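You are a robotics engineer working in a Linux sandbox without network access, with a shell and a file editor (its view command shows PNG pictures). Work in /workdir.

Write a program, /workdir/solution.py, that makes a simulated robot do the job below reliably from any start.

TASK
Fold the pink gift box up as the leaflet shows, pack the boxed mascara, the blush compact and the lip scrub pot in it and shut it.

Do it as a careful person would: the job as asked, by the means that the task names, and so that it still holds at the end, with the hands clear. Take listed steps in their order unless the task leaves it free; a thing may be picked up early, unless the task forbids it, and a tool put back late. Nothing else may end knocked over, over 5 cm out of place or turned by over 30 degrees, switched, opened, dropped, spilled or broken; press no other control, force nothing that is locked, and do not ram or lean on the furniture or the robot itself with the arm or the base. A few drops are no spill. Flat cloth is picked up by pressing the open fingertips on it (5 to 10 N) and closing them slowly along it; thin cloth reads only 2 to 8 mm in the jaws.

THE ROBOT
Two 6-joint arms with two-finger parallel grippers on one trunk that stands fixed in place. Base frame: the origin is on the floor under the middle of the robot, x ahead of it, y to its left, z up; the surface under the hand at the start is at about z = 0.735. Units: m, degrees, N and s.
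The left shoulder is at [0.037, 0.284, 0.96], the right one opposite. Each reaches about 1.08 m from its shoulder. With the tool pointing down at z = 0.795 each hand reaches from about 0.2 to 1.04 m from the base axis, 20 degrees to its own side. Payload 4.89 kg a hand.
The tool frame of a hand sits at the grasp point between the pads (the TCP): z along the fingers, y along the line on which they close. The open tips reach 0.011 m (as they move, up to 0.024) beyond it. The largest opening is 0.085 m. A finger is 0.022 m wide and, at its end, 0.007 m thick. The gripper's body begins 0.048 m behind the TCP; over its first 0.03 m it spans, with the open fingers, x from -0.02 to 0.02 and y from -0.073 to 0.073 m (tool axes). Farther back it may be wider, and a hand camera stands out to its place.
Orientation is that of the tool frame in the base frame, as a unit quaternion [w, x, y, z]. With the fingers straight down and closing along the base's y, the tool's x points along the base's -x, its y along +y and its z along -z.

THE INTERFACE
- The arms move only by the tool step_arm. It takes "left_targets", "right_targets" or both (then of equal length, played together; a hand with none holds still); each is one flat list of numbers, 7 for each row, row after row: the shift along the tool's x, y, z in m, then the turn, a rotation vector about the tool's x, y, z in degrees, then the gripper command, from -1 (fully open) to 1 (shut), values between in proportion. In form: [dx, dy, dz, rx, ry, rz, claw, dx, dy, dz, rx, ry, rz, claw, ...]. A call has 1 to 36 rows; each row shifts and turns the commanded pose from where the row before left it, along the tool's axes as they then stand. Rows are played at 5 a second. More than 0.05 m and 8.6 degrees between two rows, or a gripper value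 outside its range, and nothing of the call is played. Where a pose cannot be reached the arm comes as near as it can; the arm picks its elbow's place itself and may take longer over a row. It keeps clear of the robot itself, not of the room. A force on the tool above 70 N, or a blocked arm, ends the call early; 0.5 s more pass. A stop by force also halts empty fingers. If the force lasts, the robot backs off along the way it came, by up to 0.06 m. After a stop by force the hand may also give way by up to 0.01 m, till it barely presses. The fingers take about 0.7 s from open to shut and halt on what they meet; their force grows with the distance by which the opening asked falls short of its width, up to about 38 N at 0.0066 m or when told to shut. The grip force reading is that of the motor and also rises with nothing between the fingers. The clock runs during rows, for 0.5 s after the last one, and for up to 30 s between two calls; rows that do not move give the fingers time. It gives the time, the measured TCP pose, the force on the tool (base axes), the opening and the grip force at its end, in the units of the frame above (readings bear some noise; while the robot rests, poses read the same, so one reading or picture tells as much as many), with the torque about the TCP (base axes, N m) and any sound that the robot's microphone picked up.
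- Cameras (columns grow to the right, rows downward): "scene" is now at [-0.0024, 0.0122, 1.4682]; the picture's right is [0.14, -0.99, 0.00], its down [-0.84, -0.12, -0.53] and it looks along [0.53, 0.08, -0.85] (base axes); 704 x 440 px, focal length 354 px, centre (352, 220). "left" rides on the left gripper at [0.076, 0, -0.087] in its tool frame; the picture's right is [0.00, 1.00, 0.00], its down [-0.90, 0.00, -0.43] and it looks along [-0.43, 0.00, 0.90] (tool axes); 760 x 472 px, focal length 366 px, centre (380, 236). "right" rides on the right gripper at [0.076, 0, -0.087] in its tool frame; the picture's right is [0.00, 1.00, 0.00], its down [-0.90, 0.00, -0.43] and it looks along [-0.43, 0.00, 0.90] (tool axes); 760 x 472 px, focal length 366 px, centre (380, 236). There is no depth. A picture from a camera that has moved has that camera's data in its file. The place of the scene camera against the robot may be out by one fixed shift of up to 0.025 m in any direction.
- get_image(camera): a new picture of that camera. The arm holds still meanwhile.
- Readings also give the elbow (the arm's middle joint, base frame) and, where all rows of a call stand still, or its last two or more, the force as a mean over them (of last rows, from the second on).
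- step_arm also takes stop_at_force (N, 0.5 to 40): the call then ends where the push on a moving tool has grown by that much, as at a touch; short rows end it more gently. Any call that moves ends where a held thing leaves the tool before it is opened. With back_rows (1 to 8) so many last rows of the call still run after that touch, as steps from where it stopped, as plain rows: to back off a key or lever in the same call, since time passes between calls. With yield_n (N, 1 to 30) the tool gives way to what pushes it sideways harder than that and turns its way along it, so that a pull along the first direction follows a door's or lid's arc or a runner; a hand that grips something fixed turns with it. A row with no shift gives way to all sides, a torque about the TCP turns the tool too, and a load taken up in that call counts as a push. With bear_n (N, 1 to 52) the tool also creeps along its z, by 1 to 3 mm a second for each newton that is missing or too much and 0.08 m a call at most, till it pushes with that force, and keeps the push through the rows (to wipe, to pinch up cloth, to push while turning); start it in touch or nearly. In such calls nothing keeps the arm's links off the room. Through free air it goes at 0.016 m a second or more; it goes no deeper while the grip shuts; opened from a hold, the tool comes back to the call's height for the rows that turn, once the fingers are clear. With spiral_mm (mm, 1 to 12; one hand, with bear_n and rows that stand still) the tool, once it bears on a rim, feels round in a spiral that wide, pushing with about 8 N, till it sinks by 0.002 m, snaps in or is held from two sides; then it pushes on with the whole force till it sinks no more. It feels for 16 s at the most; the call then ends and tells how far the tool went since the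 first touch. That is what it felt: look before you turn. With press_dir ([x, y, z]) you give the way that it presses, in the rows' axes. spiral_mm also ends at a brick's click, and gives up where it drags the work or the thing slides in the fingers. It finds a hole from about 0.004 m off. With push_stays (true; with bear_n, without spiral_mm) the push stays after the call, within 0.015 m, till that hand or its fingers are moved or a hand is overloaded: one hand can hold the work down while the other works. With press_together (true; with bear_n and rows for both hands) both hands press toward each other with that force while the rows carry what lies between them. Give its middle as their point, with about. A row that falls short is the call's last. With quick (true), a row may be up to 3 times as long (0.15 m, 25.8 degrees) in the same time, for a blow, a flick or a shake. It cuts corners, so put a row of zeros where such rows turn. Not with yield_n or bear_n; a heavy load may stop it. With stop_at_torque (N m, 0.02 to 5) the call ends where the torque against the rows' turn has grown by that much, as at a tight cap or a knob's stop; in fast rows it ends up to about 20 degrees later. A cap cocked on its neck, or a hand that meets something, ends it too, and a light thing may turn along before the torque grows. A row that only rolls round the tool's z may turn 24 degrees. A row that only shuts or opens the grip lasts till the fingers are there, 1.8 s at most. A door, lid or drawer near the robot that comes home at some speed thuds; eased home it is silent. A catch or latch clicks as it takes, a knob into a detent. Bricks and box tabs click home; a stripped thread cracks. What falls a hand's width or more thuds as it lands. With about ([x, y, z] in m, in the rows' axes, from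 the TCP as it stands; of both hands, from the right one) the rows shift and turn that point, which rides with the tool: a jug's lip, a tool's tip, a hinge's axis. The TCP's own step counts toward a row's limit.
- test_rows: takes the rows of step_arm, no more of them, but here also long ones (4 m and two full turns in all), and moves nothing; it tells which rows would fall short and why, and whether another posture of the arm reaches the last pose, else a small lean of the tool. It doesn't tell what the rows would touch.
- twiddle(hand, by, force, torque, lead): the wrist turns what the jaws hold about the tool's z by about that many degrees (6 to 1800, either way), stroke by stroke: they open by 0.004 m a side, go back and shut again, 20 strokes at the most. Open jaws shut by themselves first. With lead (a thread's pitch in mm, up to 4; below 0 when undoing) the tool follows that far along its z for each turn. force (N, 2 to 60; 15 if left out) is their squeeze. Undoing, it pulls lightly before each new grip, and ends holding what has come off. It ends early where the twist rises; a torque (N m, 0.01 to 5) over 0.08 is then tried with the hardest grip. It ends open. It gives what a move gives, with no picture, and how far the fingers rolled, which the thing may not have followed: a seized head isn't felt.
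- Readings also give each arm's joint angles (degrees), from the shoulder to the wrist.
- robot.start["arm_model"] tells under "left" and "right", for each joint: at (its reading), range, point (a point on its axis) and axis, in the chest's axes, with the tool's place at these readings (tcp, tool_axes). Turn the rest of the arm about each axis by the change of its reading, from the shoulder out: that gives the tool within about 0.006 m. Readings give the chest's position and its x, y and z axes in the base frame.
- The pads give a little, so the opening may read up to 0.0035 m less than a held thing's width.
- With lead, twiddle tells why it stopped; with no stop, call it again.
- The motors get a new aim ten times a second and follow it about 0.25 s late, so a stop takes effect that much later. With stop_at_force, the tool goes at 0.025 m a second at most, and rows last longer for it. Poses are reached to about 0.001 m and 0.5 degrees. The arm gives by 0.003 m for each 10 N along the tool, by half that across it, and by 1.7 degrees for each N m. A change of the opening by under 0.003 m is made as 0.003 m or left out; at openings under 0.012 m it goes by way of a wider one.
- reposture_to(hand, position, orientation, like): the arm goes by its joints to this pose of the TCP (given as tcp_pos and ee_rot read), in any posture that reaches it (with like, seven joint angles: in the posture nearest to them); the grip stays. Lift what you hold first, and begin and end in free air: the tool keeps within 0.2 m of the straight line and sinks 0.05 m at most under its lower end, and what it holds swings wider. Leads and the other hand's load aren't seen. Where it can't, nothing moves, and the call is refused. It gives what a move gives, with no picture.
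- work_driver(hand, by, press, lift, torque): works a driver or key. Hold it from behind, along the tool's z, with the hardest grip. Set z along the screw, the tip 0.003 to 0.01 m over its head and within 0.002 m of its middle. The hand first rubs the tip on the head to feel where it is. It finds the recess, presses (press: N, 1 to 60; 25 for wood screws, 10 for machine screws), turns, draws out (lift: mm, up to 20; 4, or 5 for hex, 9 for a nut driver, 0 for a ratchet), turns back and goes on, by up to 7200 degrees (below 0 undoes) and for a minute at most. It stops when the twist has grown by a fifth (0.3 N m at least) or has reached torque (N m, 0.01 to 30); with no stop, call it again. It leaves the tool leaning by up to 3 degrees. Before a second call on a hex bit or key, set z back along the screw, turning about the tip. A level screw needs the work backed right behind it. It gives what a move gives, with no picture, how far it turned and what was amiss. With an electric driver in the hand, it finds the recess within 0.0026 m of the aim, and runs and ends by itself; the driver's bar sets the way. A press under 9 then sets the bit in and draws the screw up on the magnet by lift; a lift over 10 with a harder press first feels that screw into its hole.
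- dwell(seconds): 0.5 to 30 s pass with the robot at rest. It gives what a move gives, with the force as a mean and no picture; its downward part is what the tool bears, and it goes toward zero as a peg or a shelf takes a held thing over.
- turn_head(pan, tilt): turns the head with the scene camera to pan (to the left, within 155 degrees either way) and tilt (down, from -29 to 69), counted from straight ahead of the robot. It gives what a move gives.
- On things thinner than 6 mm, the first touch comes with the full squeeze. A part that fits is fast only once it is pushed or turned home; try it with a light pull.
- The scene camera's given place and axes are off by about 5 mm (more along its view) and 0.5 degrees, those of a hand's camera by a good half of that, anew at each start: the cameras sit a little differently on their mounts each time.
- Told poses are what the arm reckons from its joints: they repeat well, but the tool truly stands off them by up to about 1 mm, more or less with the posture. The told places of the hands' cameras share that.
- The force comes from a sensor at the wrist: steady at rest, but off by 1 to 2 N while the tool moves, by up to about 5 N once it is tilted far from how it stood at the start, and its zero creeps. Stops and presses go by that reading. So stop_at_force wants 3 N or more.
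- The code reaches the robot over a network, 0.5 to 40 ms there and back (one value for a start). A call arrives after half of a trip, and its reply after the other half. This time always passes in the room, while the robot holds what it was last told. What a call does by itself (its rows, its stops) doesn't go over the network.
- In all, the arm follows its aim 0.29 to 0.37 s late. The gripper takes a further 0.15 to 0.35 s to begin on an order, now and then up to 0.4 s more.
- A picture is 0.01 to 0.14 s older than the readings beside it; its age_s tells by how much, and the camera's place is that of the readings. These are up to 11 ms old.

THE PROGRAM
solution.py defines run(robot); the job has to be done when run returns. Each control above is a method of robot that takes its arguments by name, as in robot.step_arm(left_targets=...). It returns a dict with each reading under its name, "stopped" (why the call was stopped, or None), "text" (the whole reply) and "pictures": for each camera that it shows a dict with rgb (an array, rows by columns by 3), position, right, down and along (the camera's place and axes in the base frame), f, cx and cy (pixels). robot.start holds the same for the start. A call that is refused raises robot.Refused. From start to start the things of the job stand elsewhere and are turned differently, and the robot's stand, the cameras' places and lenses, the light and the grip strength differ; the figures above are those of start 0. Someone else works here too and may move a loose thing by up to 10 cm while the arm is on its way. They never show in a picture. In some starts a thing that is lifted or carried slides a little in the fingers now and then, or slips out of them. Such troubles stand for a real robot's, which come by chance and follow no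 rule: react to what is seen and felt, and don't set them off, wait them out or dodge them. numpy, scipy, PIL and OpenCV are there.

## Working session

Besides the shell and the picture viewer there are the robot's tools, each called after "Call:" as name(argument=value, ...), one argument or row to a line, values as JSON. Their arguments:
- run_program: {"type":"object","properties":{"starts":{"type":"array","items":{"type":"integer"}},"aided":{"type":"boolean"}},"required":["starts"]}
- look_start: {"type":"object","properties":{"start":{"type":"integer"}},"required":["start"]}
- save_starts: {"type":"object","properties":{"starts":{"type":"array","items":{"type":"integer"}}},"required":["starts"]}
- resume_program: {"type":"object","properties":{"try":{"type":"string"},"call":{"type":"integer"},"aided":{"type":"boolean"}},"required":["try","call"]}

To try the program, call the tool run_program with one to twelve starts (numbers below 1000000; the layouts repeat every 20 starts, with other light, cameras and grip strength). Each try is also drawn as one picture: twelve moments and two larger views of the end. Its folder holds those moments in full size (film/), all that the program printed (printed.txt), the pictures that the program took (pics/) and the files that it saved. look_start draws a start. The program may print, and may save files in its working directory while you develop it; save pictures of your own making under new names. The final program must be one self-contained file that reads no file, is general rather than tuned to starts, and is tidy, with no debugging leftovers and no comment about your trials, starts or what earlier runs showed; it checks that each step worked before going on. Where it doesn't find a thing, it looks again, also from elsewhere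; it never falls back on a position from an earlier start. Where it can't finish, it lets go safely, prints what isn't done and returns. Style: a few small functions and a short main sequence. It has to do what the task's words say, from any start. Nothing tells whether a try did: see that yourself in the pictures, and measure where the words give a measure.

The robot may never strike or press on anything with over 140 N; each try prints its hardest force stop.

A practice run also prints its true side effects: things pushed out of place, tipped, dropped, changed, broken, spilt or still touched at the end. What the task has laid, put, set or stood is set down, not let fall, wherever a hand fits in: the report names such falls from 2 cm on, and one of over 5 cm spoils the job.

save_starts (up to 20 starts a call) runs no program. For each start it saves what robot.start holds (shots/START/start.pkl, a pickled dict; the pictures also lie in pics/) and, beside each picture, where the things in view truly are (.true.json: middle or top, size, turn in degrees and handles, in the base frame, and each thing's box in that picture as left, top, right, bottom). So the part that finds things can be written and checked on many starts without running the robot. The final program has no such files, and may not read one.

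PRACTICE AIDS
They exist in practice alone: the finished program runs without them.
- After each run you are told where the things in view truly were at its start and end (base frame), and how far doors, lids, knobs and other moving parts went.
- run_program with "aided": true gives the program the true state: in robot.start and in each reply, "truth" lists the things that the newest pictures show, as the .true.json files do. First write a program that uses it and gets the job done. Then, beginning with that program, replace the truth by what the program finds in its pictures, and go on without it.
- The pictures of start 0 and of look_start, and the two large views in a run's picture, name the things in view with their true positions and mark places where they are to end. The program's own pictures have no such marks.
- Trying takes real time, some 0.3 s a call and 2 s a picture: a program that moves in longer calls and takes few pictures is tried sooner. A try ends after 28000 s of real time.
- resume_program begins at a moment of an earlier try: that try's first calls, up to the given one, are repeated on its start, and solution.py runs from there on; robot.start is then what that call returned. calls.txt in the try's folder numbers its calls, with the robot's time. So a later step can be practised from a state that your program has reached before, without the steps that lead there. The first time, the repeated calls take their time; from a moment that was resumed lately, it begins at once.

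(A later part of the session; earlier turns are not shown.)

```bash
cd /workdir; ls; wc -l src/*.py final_082.py
```

```text
__pycache__
bfs.py
build.py
dev.py
e1.py
e10.py
e11.py
e12.py
e2.py
e3.py
e4.py
e5.py
e6.py
e7.py
e8.py
e9.py
ed.py
exp.py
expbase.py
felt.py
final_068.py
final_082.py
fw.py
ghost.py
grip.pkl
gripview.py
gsum.py
layouts.py
lg.py
lib.py
lid2.py
lidchk.py
m082_end.png
m082_packed.png
mkstate.py
mont.py
mos.py
off.py
ops.py
pics
plat.png
reachmap.py
real_layouts.pkl
rect.py
reg.py
runs
s204.png
s206.png
shots
show.py
solution.py
src
src_bak6
src_bak7
src_bak8
src_bak9
start0
strip.py
t.py
t2.py
t5.py
t6.py
t7.py
t8.pkl
t8.py
v
vis.py
x_once.py
x_slide.py
   167 src/a_geometry.py
   268 src/b_seeing.py
   163 src/c_hand.py
   232 src/d_job.py
   478 src/e_steps.py
    89 src/z_dev.py
  1304 final_082.py
  2701 total
```

```bash
cd /workdir; cat src/a_geometry.py src/c_hand.py
```

```text
"""Fold the pink gift box, pack the three cosmetics in it and shut it.

Units are metres, degrees and newtons. In the box's frame x runs to its right side, y to its lid
and z up from the table.
"""
import re
from collections import namedtuple
from contextlib import suppress
from copy import deepcopy
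from itertools import cycle, permutations, product

import cv2
import numpy as np
from scipy.ndimage import map_coordinates
from scipy.optimize import least_squares
from scipy.spatial.transform import Rotation

TABLE = 0.735
TRUNK_FRONT = 0.16
CARD = 0.003
X, Y, Z = np.eye(3)


class Trouble(Exception):
    """A step did not go as it should."""


class Slipped(Trouble):
    """What the fingers held has left them."""


class OutOfReach(Trouble):
    """An arm came only as near to a pose as it could."""


# ---------------------------------------------------------------- geometry

def vec(*values):
    return np.array(values, float)


def cos_sin(angle):
    return np.cos(np.radians(angle)), np.sin(np.radians(angle))


def swing(start, toward, angle):
    """The unit vector that lies by angle from start toward a second, perpendicular one."""
    c, s = cos_sin(angle)
    return c * start + s * toward


def rotation(axis, angle):
    return Rotation.from_rotvec(np.radians(angle) * axis).as_matrix()


def wrap(angle, period=360):
    return (angle + period / 2) % period - period / 2


class Frame:
    """A place and heading on the table."""

    def __init__(self, x=0.0, y=0.0, yaw=0.0):
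        self.put(x, y, yaw)

    def put(self, x, y, yaw):
        self.pose, self.origin, self.axes = vec(x, y, wrap(yaw)), vec(x, y, TABLE), rotation(Z, yaw)

    def world(self, points):
        return np.asarray(points, float) @ self.axes.T + self.origin

    def local(self, points):
        return (np.asarray(points, float) - self.origin) @ self.axes


ROOM = Frame()


# ---------------------------------------------------------------- the blank

Panel = namedtuple("Panel", "parent hinge out length outline")


def panel(parent, hinge, out, outline):
    """A panel of the flat blank: a point on its crease, the way to its free edge and its corners."""
    hinge, outline = vec(*hinge, 0), np.pad(outline, ((0, 0), (0, 1)))
    return Panel(parent, hinge, out, np.max((outline - hinge) @ out), outline)


def band(half_width, y0, y1, end_half_width=None):
    end = end_half_width or half_width
    return [(-half_width, y0), (half_width, y0), (end, y1), (-end, y1)]


def flank(name, s):
    """The side, ears and lid wing at one end of the box."""
    def ear(end):
        y0, y1 = np.sign(end) * vec(0.0633, abs(end) - 0.02)
        return panel(f"{name} side", (s * 0.109, y0), np.sign(end) * Y,
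                     vec((0.0865, y0), (0.1317, y0), (0.1317, y1), (0.1215, end), (0.0865, end)) * (s, 1))
    side = vec((0.084, -0.0633), (0.1335, -0.0633), (0.1335, 0.0633), (0.084, 0.0633))
    wing = vec((0.0793, 0.1205), (0.095, 0.128), (0.1095, 0.1435), (0.1208, 0.168), (0.1208, 0.2173), (0.0793, 0.2314))
    tab = vec((0.029, -0.171), (0.062, -0.171), (0.06, -0.1735), (0.031, -0.1735))
    return {f"{name} side": panel("base", (s * 0.084, 0), s * X, side * (s, 1)),
            f"{name} front ear": ear(-0.1243),
            f"{name} back ear": ear(0.1196),
            f"{name} wing": panel("lid", (s * 0.0793, 0.19), s * X, wing * (s, 1)),
            f"{name} tab": panel("inner wall", (0, -0.171), -Y, tab * (s, 1))}


PANELS = {
    "base": panel(None, (0, 0.0666), -Y, band(0.084, -0.0666, 0.0666)),
    "front wall": panel("base", (0, -0.0666), -Y, band(0.0855, -0.0666, -0.1156)),
    "wall top": panel("front wall", (0, -0.1156), -Y, band(0.0808, -0.1156, -0.1225)),
    "inner wall": panel("wall top", (0, -0.1225), -Y, band(0.0808, -0.1225, -0.171, 0.0795)),
    "back wall": panel("base", (0, 0.0666), Y, band(0.0855, 0.0666, 0.1155)),
    "lid": panel("back wall", (0, 0.1155), Y, band(0.0793, 0.1155, 0.239)),
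    "flap": panel("lid", (0, 0.239), Y, band(0.0747, 0.239, 0.2792, 0.0637)),
    **flank("left", -1),
    **flank("right", 1),
}


SIZES = [len(part.outline) for part in PANELS.values()]
FIRST = np.cumsum([0] + SIZES[:-1])
OWNER = np.repeat(np.arange(len(PANELS)), SIZES)
NEXT = np.concatenate([first + np.roll(np.arange(size), -1) for first, size in zip(FIRST, SIZES)])


def cut_edges(name):
    """Which edges of a panel are cut card and not a crease."""
    outline = PANELS[name].outline
    creases = [part for other, part in PANELS.items() if name in (other, part.parent)]
    on_crease = np.array([abs((outline - part.hinge) @ part.out) < 1e-4 for part in creases])
    return ~np.any(on_crease & np.roll(on_crease, -1, axis=1), axis=0)


CUT = np.concatenate([cut_edges(name) for name in PANELS])


class Box(Frame):
    """What is known of the box: its place, the angle of each crease and which of them can spring."""

    def __init__(self, x, y, yaw, angles=None):
        super().__init__(x, y, yaw)
        self.angles, self.loose = dict(angles or dict.fromkeys(PANELS, 0.0)), set()

    def expect(self, angles, loose=True):
        self.angles.update(angles)
        self.loose = self.loose | set(angles) if loose else self.loose - set(angles)

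    def corners(self, eye, face=1):
        """The corners of all panels, each on the face that it turns to the eye (-1: away from it)."""
        placed, corners = {None: (self.axes, self.world(Z * CARD / 2))}, []
        for name, part in PANELS.items():
            axes, shift = placed[part.parent]
            folded = axes @ rotation(np.cross(part.out, Z), self.angles[name])
            shift = shift + (axes - folded) @ part.hinge
            placed[name] = folded, shift
            lift = Z * face * np.sign((eye - shift) @ folded[:, 2]) * CARD / 2
            corners.append((part.outline + lift) @ folded.T + shift)
        return np.concatenate(corners)

    def rim(self):
        """Points along all edges, in the box's frame."""
        corners = self.local(self.corners(self.world(Z)))
        return np.concatenate(np.linspace(corners, corners[NEXT], 6))


# ---------------------------------------------------------------- the hands

Stop = namedtuple("Stop", "tip axes opening", defaults=(None, 0.0))


def attitude(camera, *leans):
    """Fingers down with the camera toward a heading, then the wrist leant by (heading, angle) pairs."""
    axes = rotation(Z, camera) @ np.diag([1.0, -1, -1])
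    for heading, angle in leans:
        axes = rotation(swing(Y, -X, heading), angle) @ axes
    return axes


UPRIGHT, FROM_FRONT, FROM_BACK = attitude(180), attitude(-90, (-90, 22)), attitude(90, (90, 22))


def tip_depth(opening):
    """How far the fingertips reach beyond the TCP."""
    return np.sqrt(0.0575 ** 2 - (opening / 2 - 0.0057) ** 2) - 0.0337


def girth(axes, direction):
    """How far the shut fingertips stand out from their middle in a direction."""
    return abs(direction @ axes[:, :2]) @ vec(0.011, 0.0065)


def claw(opening):
    return float(np.clip(1 - 2 * opening / 0.085, -1, 1))


class Hand:
    """One arm, steered by the middle of its fingertips."""

    def __init__(self, robot, name):
        self.robot, self.name, self.camera, self.reading = robot, name, Camera(), robot.start
        self.base = vec(*robot.start["arm_model"][name]["point"][0][:2])
        self.opening, self.pressing, self.heard = min(self.read("gripper_width"), 0.085), False, ""
        self.sync()

    def read(self, what):
        return np.array(self.reading[f"{self.name}_{what}"])

    def measured(self):
        axes = Rotation.from_quat(np.roll(self.read("ee_rot"), -1)).as_matrix()
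        return self.read("tcp_pos") + axes[:, 2] * tip_depth(self.opening), axes

    def sync(self):
        self.tip, self.axes = self.measured()

    def where(self, frame):
        return frame.local(self.measured()[0])

    def force(self, frame):
        return self.read("contact_force") @ frame.axes

    def rows(self, frame, stops, step, turn):
        """The rows that lead through the stops, and the tip, axes and opening that they end in."""
        rows, tip, axes, opening = [], self.tip, self.axes, self.opening
        for stop in stops:
            shift, widen = frame.world(stop.tip) - tip, stop.opening - opening
            spin = np.zeros(3) if stop.axes is None else Rotation.from_matrix(axes.T @ frame.axes @ stop.axes).as_rotvec(True)
            count = int(np.ceil(max(1, np.linalg.norm(shift) / step, np.linalg.norm(spin) / turn, abs(widen) / 0.025)))
            for _ in range(count):
                tcp, old_axes = tip - axes[:, 2] * tip_depth(opening), axes
                tip, axes, opening = tip + shift / count, axes @ rotation(spin / count, 1), opening + widen / count
                rows.append([*(tip - axes[:, 2] * tip_depth(opening) - tcp) @ old_axes, *spin / count, claw(opening)])
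        return rows, (tip, axes, opening)

    def play(self, rows, **options):
        """Play rows; tell whether they ended at a touch that was asked for."""
        for first in range(0, len(rows), 36):
            targets = {f"{self.name}_targets": np.ravel(rows[first:first + 36]).tolist()}
            if self.take(self.robot.step_arm(**targets, **options)):
                return True
        return False

    def take(self, reply):
        self.reading, why = reply, reply["stopped"]
        self.heard += " ".join(re.findall("heard: (.*)", reply["text"]))
        if why or "out of reach" in reply["text"]:
            self.sync()
        if "out of reach" in reply["text"]:
            raise OutOfReach("a pose is out of reach")
        if why and "as much as was asked" not in why:
            raise (Slipped if "left the tool" in why else Trouble)(why)
        return bool(why)

    def move(self, frame, *stops, step=0.035, turn=8, **options):
        rows, (self.tip, self.axes, self.opening) = self.rows(frame, stops, step, turn)
        return self.play(rows, **options)

    def shift(self, frame, by, **options):
        return self.move(frame, Stop(frame.local(self.tip) + by, None, self.opening), **options)

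    def wait(self, seconds):
        self.take(self.robot.dwell(seconds=seconds))

    def press(self, frame, direction, force, shifts=np.zeros((6, 3)), stay=True):
        """Push in a direction with a force, while shifting by the given steps."""
        into_tool = frame.axes.T @ self.axes
        rows = [[*shift @ into_tool, 0, 0, 0, claw(self.opening)] for shift in shifts]
        self.pressing = stay
        self.play(rows, bear_n=force, press_dir=(direction @ into_tool).tolist(), push_stays=stay)
        self.tip = self.measured()[0]

    def back_off(self, frame, by, step=0.008):
        """Leave what is being pressed and take the bearings anew in free air."""
        self.pressing = False
        self.shift(frame, by, step=step)
        self.sync()

    def rise(self, height=0.11):
        with suppress(OutOfReach):
            if self.pressing:
                self.back_off(ROOM, 0.022 * Z)
            if self.tip[2] < TABLE + height - 0.002:
                self.shift(ROOM, (TABLE + height - self.tip[2]) * Z)

    def grip(self, opening):
        """Bring the fingers to an opening where they are, and give them time to get there."""
        self.move(ROOM, *[Stop(ROOM.local(self.tip), None, opening)] * 5)

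    def holds_card(self):
        return 0.001 < self.read("gripper_width") < 0.006

    def let_go(self, opening):
        """Open the fingers and lift them out."""
        with suppress(Slipped):
            self.grip(opening)
        with suppress(Slipped):
            self.shift(ROOM, 0.045 * Z, step=0.012)
        self.sync()
        self.rise()

    def view(self):
        self.wait(0.5)
        self.sync()
        return View(self.robot.get_image(camera=self.name)["pictures"][self.name], self.camera)


def side_by_side(rows):
    """Both hands' rows as the arguments of one call; the hand with fewer rows waits at its end."""
    count = max(map(len, rows.values()))
    return {f"{hand.name}_targets": np.ravel(own + [[0] * 6 + own[-1][6:]] * (count - len(own))).tolist()
            for hand, own in rows.items()}


def move_together(frame, paths, **options):
    """Lead both hands through their stops in step, one row for each stop; tell whether they ended at a touch."""
    rows = {}
    for hand, stops in paths.items():
        rows[hand], (hand.tip, hand.axes, hand.opening) = hand.rows(frame, stops, 1, 90)
    reply = next(iter(paths)).robot.step_arm(**side_by_side(rows), **options)
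    return any([hand.take(reply) for hand in paths])


def in_reach(frame, paths):
    """Whether the hands can follow their paths together; the first stop of each only leads there."""
    rows = {hand: hand.rows(frame, path, 10, 360)[0] for hand, path in paths.items()}
    text = next(iter(paths)).robot.test_rows(**side_by_side(rows))["text"]
    return set(re.findall(r"\d+", " ".join(re.findall(r"fall short: row ([\d, ]+)", text)))) <= {"1"}
```

```bash
cd /workdir; cat src/b_seeing.py
```

```text
# ---------------------------------------------------------------- seeing

class Camera:
    """What is learnt about a hand's camera: its mount's error and the colour it gives the table."""

    def __init__(self):
        self.mount, self.table_colour = np.zeros(6), None


class View:
    """One picture, with its colours counted from the table's."""

    def __init__(self, picture, camera):
        self.camera, self.focus, self.centre = camera, picture["f"], vec(picture["cx"], picture["cy"]) - 0.5
        self.told_eye = vec(*picture["position"])
        self.told_axes = np.column_stack([picture["right"], picture["down"], picture["along"]])
        rgb = cv2.GaussianBlur(picture["rgb"].astype(np.float32), (0, 0), 0.8) + 2
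        if camera.table_colour is None:
            lit = rgb[rgb[..., 1] > 0.7 * np.median(rgb[..., 1])]
            camera.table_colour = np.median(lit / lit[:, 1:2], axis=0)
        red, green, blue = np.moveaxis(rgb / camera.table_colour, -1, 0)
        exposure = np.percentile(green, 75)
        self.light = (red + green + blue) / 3 / exposure
        self.pink = (red + blue - 2 * green) / exposure
        self.red, self.blue = np.log(red / green), np.log(blue / green)
        rows, columns = np.indices(green.shape)
        self.past_fingers = rows < self.centre[1] + 0.08 * self.focus + 0.7 * abs(columns - self.centre[0])

    def place(self):
        mount = self.camera.mount
        return self.told_eye + self.told_axes @ mount[:3], self.told_axes @ rotation(mount[3:], 1)

    def pixels(self, points):
        eye, axes = self.place()
        seen = (points - eye) @ axes
        return self.centre + self.focus * seen[..., :2] / np.maximum(seen[..., 2:], 1e-6)

    def rays(self, pixels):
        return np.concatenate([(pixels - self.centre) / self.focus, np.ones_like(pixels[..., :1])], axis=-1)

    def sample(self, layer, pixels):
        return map_coordinates(layer, [pixels[..., 1], pixels[..., 0]], order=1, cval=np.nan)

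    def lines(self, box):
        """The panels' edges as lines in the picture, positive on the panel's side."""
        eye, axes = self.place()
        corners = (box.corners(eye) - eye) @ axes
        lines = np.cross(corners, corners[NEXT])
        inward = np.sum(lines * np.add.reduceat(corners, FIRST)[OWNER], axis=1)
        return lines * (np.sign(inward) / np.hypot(lines[:, 0], lines[:, 1]))[:, None]

    def depths(self, box, pixels):
        """How far away the nearest panel lies at each pixel; inf where there is none."""
        eye, axes = self.place()
        corners, rays = (box.corners(eye) - eye) @ axes, self.rays(pixels)
        normals = np.cross(corners[FIRST + 1] - corners[FIRST], corners[FIRST + 2] - corners[FIRST])
        within = np.minimum.reduceat(rays @ self.lines(box).T, FIRST, axis=-1) > 0
        return np.where(within, np.sum(normals * corners[FIRST], axis=1) / (rays @ normals.T), np.inf).min(axis=-1)


def outline_points(view, box):
    """Where the pink should end, against the room or a white cut edge: edge, pixel and outward direction."""
    eye, axes = view.place()
    front, back = box.corners(eye), box.corners(eye, -1)
    counts = np.ceil(np.linalg.norm(front[NEXT] - front, axis=1) / 0.003).astype(int)
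    edge = np.repeat(np.arange(len(front)), counts)
    share = np.concatenate([(np.arange(n) + 0.5) / n for n in counts])[:, None]
    point, behind = (ends[edge] * (1 - share) + ends[NEXT[edge]] * share for ends in (front, back))
    pixel, out, depth = view.pixels(point), -view.lines(box)[edge, :2], (point - eye) @ axes[:, 2]
    inner, *outer = view.depths(box, np.array([pixel + gap * out for gap in (-3, 1, 4, 8)]))
    white = CUT[edge] & (np.sum((view.pixels(behind) - pixel) * out, axis=1) > 2.5) & (outer[0] > depth + 0.002)
    keep = np.isfinite(view.sample(view.pink, pixel)) & (abs(inner - depth) < 0.02)
    keep &= white | np.all(np.isinf(outer), axis=0)
    return edge[keep], pixel[keep], out[keep]


def pink_edges(view, pixel, out, reach):
    """How far along out, within reach pixels, the pink ends at each point; nan where it does not."""
    steps = np.arange(-reach - 2, reach + 3)
    profile = view.sample(view.pink, pixel[:, None] + steps[:, None] * out[:, None])
    drop = np.nan_to_num(profile[:, :-2] - profile[:, 2:])
    best = np.argmax(drop[:, 1:-1] * np.exp(-(steps[2:-2] / reach) ** 2 / 2), axis=1) + 1
    before, peak, after = (drop[np.arange(len(best)), best + k] for k in (-1, 0, 1))
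    offset = steps[best + 1] + (after - before) / np.maximum(2 * (2 * peak - before - after), 1e-6)
    least = 0.06 * np.clip(view.sample(view.light, pixel + offset[:, None] * out), 0.45, 1)
    return np.where((peak > least) & (peak >= before) & (peak >= after), offset, np.nan)


def fit_box(box, views, camera=None):
    """Fit the box's place, the loose creases and, if given, a camera's mount to the pink outline."""
    loose = sorted(box.loose)
    start = np.r_[box.pose, [box.angles[name] for name in loose], camera.mount if camera else []]
    spread = np.r_[0.01, 0.01, 3, [6] * len(loose), [0.004] * 3 + [0.5] * 3 if camera else []]

    def adopt(change):
        values = start + change * spread
        box.put(*values[:3])
        box.angles.update(zip(loose, values[3:]))
        if camera:
            camera.mount = values[-6:]

    def misses(change, matches):
        adopt(change)
        off = np.concatenate([view.focus * np.sum(view.lines(box)[edge] * rays, axis=1)
                              for view, edge, rays in matches])
        return np.r_[np.sign(off) * np.sqrt(np.log1p((6 * off / reach) ** 2)), 2 * change]

    change = np.zeros(len(start))
    for reach in (24, 12, 6, 4):
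        matches = []
        for view in views:
            edge, pixel, out = outline_points(view, box)
            offset = pink_edges(view, pixel, out, reach)
            found = np.isfinite(offset)
            matches.append((view, edge[found], view.rays((pixel + offset[:, None] * out)[found])))
        change = least_squares(misses, change, args=(matches,), xtol=1e-3, max_nfev=12).x
        adopt(change)


def confirmed(view, box, reach=3):
    """For each expected outline point that no finger hides, whether the picture agrees."""
    _, pixel, out = outline_points(view, box)
    inner = pixel - 5 * out
    shown = (view.sample(view.light, inner) > 0.3) | (view.sample(view.pink, inner) > 0.1)
    shown &= view.sample(view.past_fingers, pixel) > 0
    return abs(pink_edges(view, pixel[shown], out[shown], 2 * reach)) < reach


def agreement(view, box):
    agrees = confirmed(view, box)
    return agrees.sum() / max(len(agrees), 40)


def support(view, box, reach=3):
    return np.sum(confirmed(view, box, reach) - 0.3)


def best_fit(box, view, unsure):
    """A copy of the box fitted to the view, from its expected shape or from the best of all angles of the unsure creases."""
    def variant(angles):
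        other = deepcopy(box)
        other.angles.update(zip(unsure, angles))
        return other
    expected = vec(*[box.angles[name] for name in unsure])
    guesses = [variant(expected)]
    if unsure:
        scan = product(*[np.arange(-40 * name.endswith("ear"), 100, 2.5 * len(unsure)) for name in unsure])
        guesses.append(variant(max(scan, key=lambda angles: support(view, variant(angles), 5) - 0.08 * abs(angles - expected).sum())))
    for guess in guesses:
        fit_box(guess, [view])
    return max(guesses, key=lambda guess: support(view, guess))


CELL = 0.002
PLAN = np.stack(np.meshgrid(np.arange(0.1, 0.8, CELL), np.arange(-0.6, 0.7, CELL), [TABLE], indexing="ij"), -1)[:, :, 0]


def from_above(views, evidence, height=0.0):
    """A plan of the table at a height, with the views' mean evidence; nan where none of them sees it."""
    layers = np.array([view.sample(np.where(view.past_fingers, evidence(view), np.nan), view.pixels(PLAN + Z * height))
                       for view in views])
    seen = np.isfinite(layers).sum(axis=0)
    return np.nansum(layers, axis=0) / np.where(seen, seen, np.nan)


def best_match(plan, kernels, radius, yaws, allowed=True):
    """The frame in which the weakest of the kernels answers best, and that answer."""
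    steps = np.arange(-int(radius / CELL), int(radius / CELL) + 1) * CELL
    offsets = np.stack(np.meshgrid(steps, steps, [0], indexing="ij"), -1)[:, :, 0]
    plan, found = np.nan_to_num(plan).astype(np.float32), []
    for yaw in yaws:
        answer = np.min([cv2.filter2D(plan, -1, kernel.astype(np.float32), borderType=cv2.BORDER_CONSTANT)
                         for kernel in kernels(offsets @ rotation(Z, yaw))], axis=0)
        answer = np.where(allowed, cv2.GaussianBlur(answer, (0, 0), 1.5), -np.inf)
        peak = np.unravel_index(np.argmax(answer), answer.shape)
        found.append((answer[peak], *PLAN[peak][:2], yaw))
    score, *place = max(found)
    return Frame(*place), score


def outside(points, half, corner=0.0):
    """How far points lie outside a rectangle of half-sizes half with rounded corners."""
    beyond = abs(points[..., :2]) - half + corner
    return np.linalg.norm(np.maximum(beyond, 0), axis=-1) + np.minimum(beyond.max(axis=-1), 0) - corner


def patch(half, corner, rim, sides=(X, -X, Y, -Y)):
    """Kernels that compare a shape's inside with the rim round each of its sides."""
    def kernels(points):
        distance, beyond = outside(points, half, corner), abs(points[..., :2]) - half
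        inside, ring = distance < 0, (distance > 0.002) & (distance < rim)
        parts = [ring & (points @ side > 0) & (beyond @ abs(side[:2]) >= beyond.max(axis=-1)) for side in sides]
        return [inside / inside.sum() - part / part.sum() for part in parts]
    return kernels, np.hypot(*half) + rim


def pinkness(view):
    return np.where(view.pink > 0.2 * np.maximum(view.light, 0.3), 1.0, np.where(view.light > 0.35, -1.0, 0.0))


def paleness(view):
    return np.where((view.blue - view.red < 0.35) & (view.light > 0.4), np.clip(view.blue - view.red, -0.1, 0.2), 0)


def search_box(box, view, yaws):
    """Put the box where its shape covers the most pink and the least table; tell the share that it covers."""
    steps = np.arange(-0.3, 0.3, CELL)
    grid = np.stack(np.meshgrid(steps, steps, [0], indexing="ij"), -1)[:, :, 0]
    shape = np.isfinite(view.depths(box, view.pixels(box.world(grid)))).astype(float)

    def kernels(points):
        cells = np.moveaxis((points[..., :2] - steps[0]) / CELL, -1, 0)
        return [map_coordinates(shape / shape.sum(), cells, order=0)]
    place, score = best_match(from_above([view], pinkness), kernels, 0.3, yaws)
    box.put(*place.pose)
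    return score


class Surroundings:
    """What the box and the fingers have to keep clear of: the tray, the leaflet and the table's near edge."""

    def __init__(self, views):
        foot, leaflet = best_match(from_above(views, paleness), *patch(vec(0.02, LEAFLET[1]), 0, 0.03, [-X]), range(-40, 41, 2))
        self.leaflet = Frame(*foot.world(X * (LEAFLET[0] - 0.02))[:2], foot.pose[2])
        self.tray, tray = best_match(from_above(views, paleness, 0.014), *patch(TRAY, 0.015, 0.02), range(0, 180, 3),
                                     outside(self.leaflet.local(PLAN), LEAFLET) > 0.075)
        if min(tray, leaflet) < 0.03:
            raise Trouble("the tray or the leaflet was not found")
        dark = from_above(views, lambda view: view.light < 0.45)[:, abs(PLAN[0, :, 1] - 0.15) < 0.25]
        floor = np.sum(dark > 0.5, axis=1) > np.sum(dark <= 0.5, axis=1)
        self.edge = PLAN[floor & (PLAN[:, 0, 0] < 0.4), 0, 0].max(initial=0.1)

    def clearance(self, points):
        return np.minimum(outside(self.tray.local(points), TRAY), outside(self.leaflet.local(points), LEAFLET))


TRAY, RIM, LEAFLET = vec(0.125, 0.08), 0.016, vec(0.097, 0.21)


def navy(view):
    return np.clip((view.blue - view.red - 0.1 - 0.08 * view.light) / 0.1, 0, 1)


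def orange(view):
    return np.clip(np.minimum(view.red - 0.1, -2 * view.blue) / 0.12, 0, 1)


def white(view):
    cool = view.blue - view.red
    return np.clip(np.minimum(cool, 0.25) * np.minimum(view.light, 1.4) * (view.light > 0.6) * (cool < 0.32) - 0.1, 0, 1) * 8


Item = namedtuple("Item", "name half corner height colour least_score goal heading")

ITEMS = (Item("boxed mascara", vec(0.052, 0.01), 0, 0.020, navy, 0.42, (0, 0.038), 180),
         Item("blush compact", vec(0.027, 0.027), 0.027, 0.019, orange, 0.25, (-0.025, -0.013), 270),
         Item("lip scrub pot", vec(0.0205, 0.0205), 0.0205, 0.021, white, 0.38, (0.038, -0.01), 180))


def find_item(item, view, allowed):
    """Where the view shows the item, or None."""
    plan = from_above([view], item.colour, 0.004 + 0.8 * item.height)
    allowed = allowed & (cv2.erode(np.isfinite(plan).astype(np.uint8), np.ones((23, 23))) > 0)
    yaws = [0] if item.corner else range(0, 180, 3)
    place, score = best_match(plan, *patch(item.half, item.corner, 0.012), yaws, allowed)
    return place if score > item.least_score else None
```

```bash
cd /workdir; cat src/d_job.py
```

```text
# ---------------------------------------------------------------- finding, placing and holding the box

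SLIDE_LEFT, SLIDE_RIGHT = Stop(vec(0, 0.2, CARD), attitude(90, (90, 22), (0, 10))), Stop(vec(0, -0.005, CARD), FROM_FRONT)


def above(stop, height=0.11):
    return stop._replace(tip=vec(*stop.tip[:2], height))


def overview(hand, y, heading):
    """A picture from high up, taken in front of the shelf that hangs over the table."""
    low = Stop(vec(0.41, y, 0.25), attitude(heading))
    hand.move(ROOM, low, above(low, 0.42))
    view = hand.view()
    hand.move(ROOM, low)
    return view


class Job:
    """The two hands, the box and what stands round it."""

    def __init__(self, robot):
        self.robot, self.left, self.right = robot, Hand(robot, "left"), Hand(robot, "right")
        self.box, self.around, self.places = Box(0.45, 0.2, 0), None, {}
        self.edge_error = self.more_reach = 0.0

    def other(self, hand):
        return self.right if hand is self.left else self.left

    def park(self, hand):
        hand.rise(0.16)
        aside = 0.32 if hand is self.left else -0.32
        hand.move(ROOM, Stop(vec(0.43, self.box.pose[1] + aside, 0.24), UPRIGHT))

    def repeat(self, what, attempt, tries=4):
        """Repeat an attempt until it tells of success; back off after any trouble, and spare more reach if that was short."""
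        for _ in range(tries):
            try:
                if attempt():
                    self.more_reach = 0.0
                    return
            except Trouble as trouble:
                print(f"{what}: {trouble}")
                self.more_reach += 0.005 * isinstance(trouble, OutOfReach)
                self.back_away()
        raise Trouble(f"{what} did not work")

    def back_away(self):
        """Let go of any pinched card and lift both hands."""
        for hand in (self.left, self.right):
            with suppress(Trouble, self.robot.Refused):
                if hand.holds_card():
                    hand.let_go(0.03)
        with suppress(Trouble, self.robot.Refused):
            self.lift_hands()

    def look(self, hand, stop, *unsure):
        """Update the box from the stop or from higher up; where it is not as expected, search the table for it."""
        box, other = self.box, self.other(hand)
        for searches_left in (2, 1, 0):
            rocked = other.pressing and other.where(box)[1] > 0.12 and "back wall" in box.loose
            box.expect({"base": 6.0 * rocked}, rocked)
            for place in (stop, above(stop, 0.25)):
                with suppress(OutOfReach):
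                    hand.move(box, place)
                view = hand.view()
                seen = best_fit(box, view, unsure)
                if agreement(view, seen) > 0.58:
                    box.put(*seen.pose)
                    box.angles.update(seen.angles)
                    return
            if searches_left:
                self.park(other)
                search_box(box, overview(hand, box.pose[1], 180), box.pose[2] + np.arange(-45, 46, 5))
        raise Trouble("the box is not to be seen as it should be")

    def shortfall(self, place, rim, tips):
        """By how much the card or the fingertips would come too near to other things, the trunk or the table's edge."""
        rim, tips = Frame(*place).world(rim), Frame(*place).world(tips)
        return max(0, 0.02 - self.around.clearance(rim).min(), TRUNK_FRONT + 0.02 - rim[:, 0].min(),
                   0.04 - self.around.clearance(tips).min(), self.around.edge + 0.025 - tips[:, 0].min())

    def clear_places(self, yaw, tips, leftmost):
        """Places with room for the fingertips and for the box to turn to the yaw; the clearest and nearest first."""
        pose, rim = self.box.pose, self.box.rim()
        yaws = np.linspace(pose[2], pose[2] + wrap(yaw - pose[2]), 1 + int(np.ceil(abs(wrap(yaw - pose[2])) / 10)))

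        def cost(place):
            lack = max(self.shortfall((*place, turned), rim, tips) for turned in yaws) - 0.006 * (place == tuple(pose[:2]))
            return np.hypot(*place - pose[:2]) + 15 * max(lack, 0) if lack < 0.02 and place[1] < leftmost else np.inf
        places = [tuple(pose[:2])] + [(x, y) for x in np.arange(0.33, 0.6, 0.01) for y in np.arange(-0.06, leftmost, 0.02)]
        return [place for price, place in sorted((cost(place), place) for place in places) if price < np.inf]

    def room_for(self, paths):
        """The best place for the box at which the hands can follow their paths, or None if it lies there."""
        tips, too_near = [stop.tip for path in paths.values() for stop in path if stop.tip[2] < 0.06], {}
        yaw = self.box.pose[2]
        for x, y in self.clear_places(yaw, tips, 0.295):
            here = (x, y) == tuple(self.box.pose[:2])
            spare = self.more_reach + (0.004 if here else 0.009)
            if x > too_near.get(y, 0) and in_reach(Frame(x - spare, y + spare, yaw), paths):
                return None if here else Frame(x, y, yaw)
            too_near[y] = max(x, too_near.get(y, 0))
        raise Trouble("there is no room to work on the box")

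    def hold(self, hand, grip, force):
        hand.rise()
        hand.move(self.box, above(grip), above(grip, grip.tip[2] + 0.009))
        hand.press(self.box, -Z, force)
        if hand.where(self.box)[2] < grip.tip[2] - 0.008:
            raise Trouble("the box is not under the fingertip")

    def lift_hands(self):
        for hand in sorted((self.left, self.right), key=lambda hand: -hand.tip[2]):
            hand.rise()

    def bring(self, stops):
        """Lift the hands and bring them to their stops, first the one that makes way for the other."""
        def advance(hand):
            return (self.box.world(stops[hand].tip) - hand.tip)[1] * (1 if hand is self.right else -1)
        self.lift_hands()
        for hand in sorted(stops, key=advance):
            hand.move(self.box, stops[hand])

    def slide(self, goal, grips):
        """Press on the card with both hands and slide it to the goal; they go further, as the card lags."""
        box, way = self.box, vec(*(goal.pose - self.box.pose)[:2], wrap(goal.pose[2] - self.box.pose[2]))
        self.bring({hand: above(grip) for hand, grip in grips.items()})
        for hand, grip in grips.items():
            self.hold(hand, grip, 10)
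        length = np.hypot(*way[:2])
        lead = way * (*[1.1 + 0.003 / max(length, 0.003)] * 2, 1.1)
        count = min(int(max(length / 0.005, abs(way[2]) / 1.5)) + 2, 30)
        frames = [Frame(*box.pose + share * lead) for share in np.clip(np.arange(-2, count + 3) / count, 0, 1)]
        paths = {hand: [Stop(ROOM.local(frame.world(box.local(hand.tip))), frame.axes @ box.axes.T @ hand.axes) for frame in frames]
                 for hand in grips}
        box.put(*goal.pose)
        move_together(ROOM, paths, bear_n=10)
        self.lift_hands()

    def secure(self, holder, grip, path, force=35):
        """Have the box held at the grip, at a place where the other hand can follow the path, and seen by it."""
        worker = self.other(holder)
        for _ in range(7):
            held = holder.pressing and np.linalg.norm(holder.where(self.box) - grip.tip) < 0.012
            if not held:
                self.bring({holder: above(grip), worker: path[0]})
            self.look(worker, path[0])
            goal = self.room_for({holder: [above(grip), grip], worker: path})
            if goal:
                self.slide(goal, {self.left: SLIDE_LEFT, self.right: SLIDE_RIGHT})
            elif held and np.linalg.norm(holder.where(self.box) - grip.tip) < 0.012:
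                return
            else:
                self.hold(holder, grip, force)
        raise Trouble("the box could not be held in place")


def survey(job):
    """Find the blank, learn each camera's mount from it and map what stands round it."""
    for hand in (job.left, job.right):
        hand.move(ROOM, Stop(vec(0.41, hand.tip[1], hand.tip[2] - TABLE)))
    views = [overview(job.right, -0.19, 90), overview(job.right, -0.22, 180)]
    for y in (0.28, 0.1, 0.45):
        views.append(overview(job.left, y, 180))
        job.box.put(0.45, y, 0)
        if search_box(job.box, views[-1], range(0, 360, 5)) > 0.6:
            break
    else:
        raise Trouble("the flat box was not found")
    fit_box(job.box, views[-1:])
    for hand in (job.left, job.right):
        job.park(job.other(hand))
        views += calibrate(job, hand)
    job.around = Surroundings(views)
    job.places = {item.name: job.around.tray for item in ITEMS}


def calibrate(job, hand):
    """Look at the flat blank from several sides and fit the camera's mount to all of these views."""
    for _ in range(3):
        centre, views = Frame(min(job.box.pose[0], 0.46), job.box.pose[1]), []
        for x, y, z, heading in ((0, -0.1, 0.22, 180), (0, -0.03, 0.19, 270), (0, 0.05, 0.13, 180), (0, 0.03, 0.19, 90), (0, 0, 0.26, 180)):
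            hand.move(centre, Stop(vec(x, y, z), attitude(heading)))
            views.append(hand.view())
        fit_box(job.box, views, hand.camera)
        if min(agreement(view, job.box) for view in views) > 0.75:
            return views
        hand.camera.mount = np.zeros(6)
        search_box(job.box, views[-1], job.box.pose[2] + np.arange(-45, 46, 5))
    raise Trouble("the pictures of the flat box do not agree")


def turning_grips(job, goal):
    """Two small panels far apart, as the blank only turns with fingertips that press near its corners."""
    box, turn = job.box, wrap(goal.pose[2] - job.box.pose[2])
    spots = [part.outline.mean(axis=0) + Z * CARD for name, part in PANELS.items() if name.endswith(("ear", "wing"))]
    ends, unturn = (box, Frame(*goal.pose + (0, 0, 0.1 * turn))), rotation(Z, -box.pose[2] - turn / 2)

    def roomy(left, right):
        on_table = min(left[0], right[0]) > job.around.edge + 0.02
        return on_table and left[1] - right[1] > 0.1 and np.linalg.norm(right[:2] - job.left.base) > 0.3
    for left, right in sorted(permutations(spots, 2), key=lambda pair: -np.linalg.norm(pair[0] - pair[1])):
        grips = {job.left: Stop(left, unturn @ FROM_BACK), job.right: Stop(right, unturn @ FROM_FRONT)}
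        paths = {hand: [above(grip), grip, above(grip)] for hand, grip in grips.items()}
        if all(roomy(*end.world([left, right])) for end in ends) and all(in_reach(end, paths) for end in ends):
            return grips
    return None


def turn_step(job):
    """Turn the blank a little, or slide it to where it can be turned; tell whether its lid lies to the left."""
    box = job.box
    job.park(job.right)
    job.look(job.left, Stop(vec(0, 0.03, 0.24), box.axes.T @ UPRIGHT))
    yaw = wrap(box.pose[2] - 80) + 80
    if abs(yaw) < 3:
        return True
    turned = yaw - np.clip(yaw, -26, 26)
    for place in job.clear_places(turned, [0 * X], 0.435)[:12]:
        goal = Frame(*place, turned if place == tuple(box.pose[:2]) else yaw)
        grips = turning_grips(job, goal)
        if grips:
            job.slide(goal, grips)
            return False
    raise Trouble("there is no room to turn the blank")


def turn_blank(job):
    job.repeat("turning the blank", lambda: turn_step(job), 20)
```

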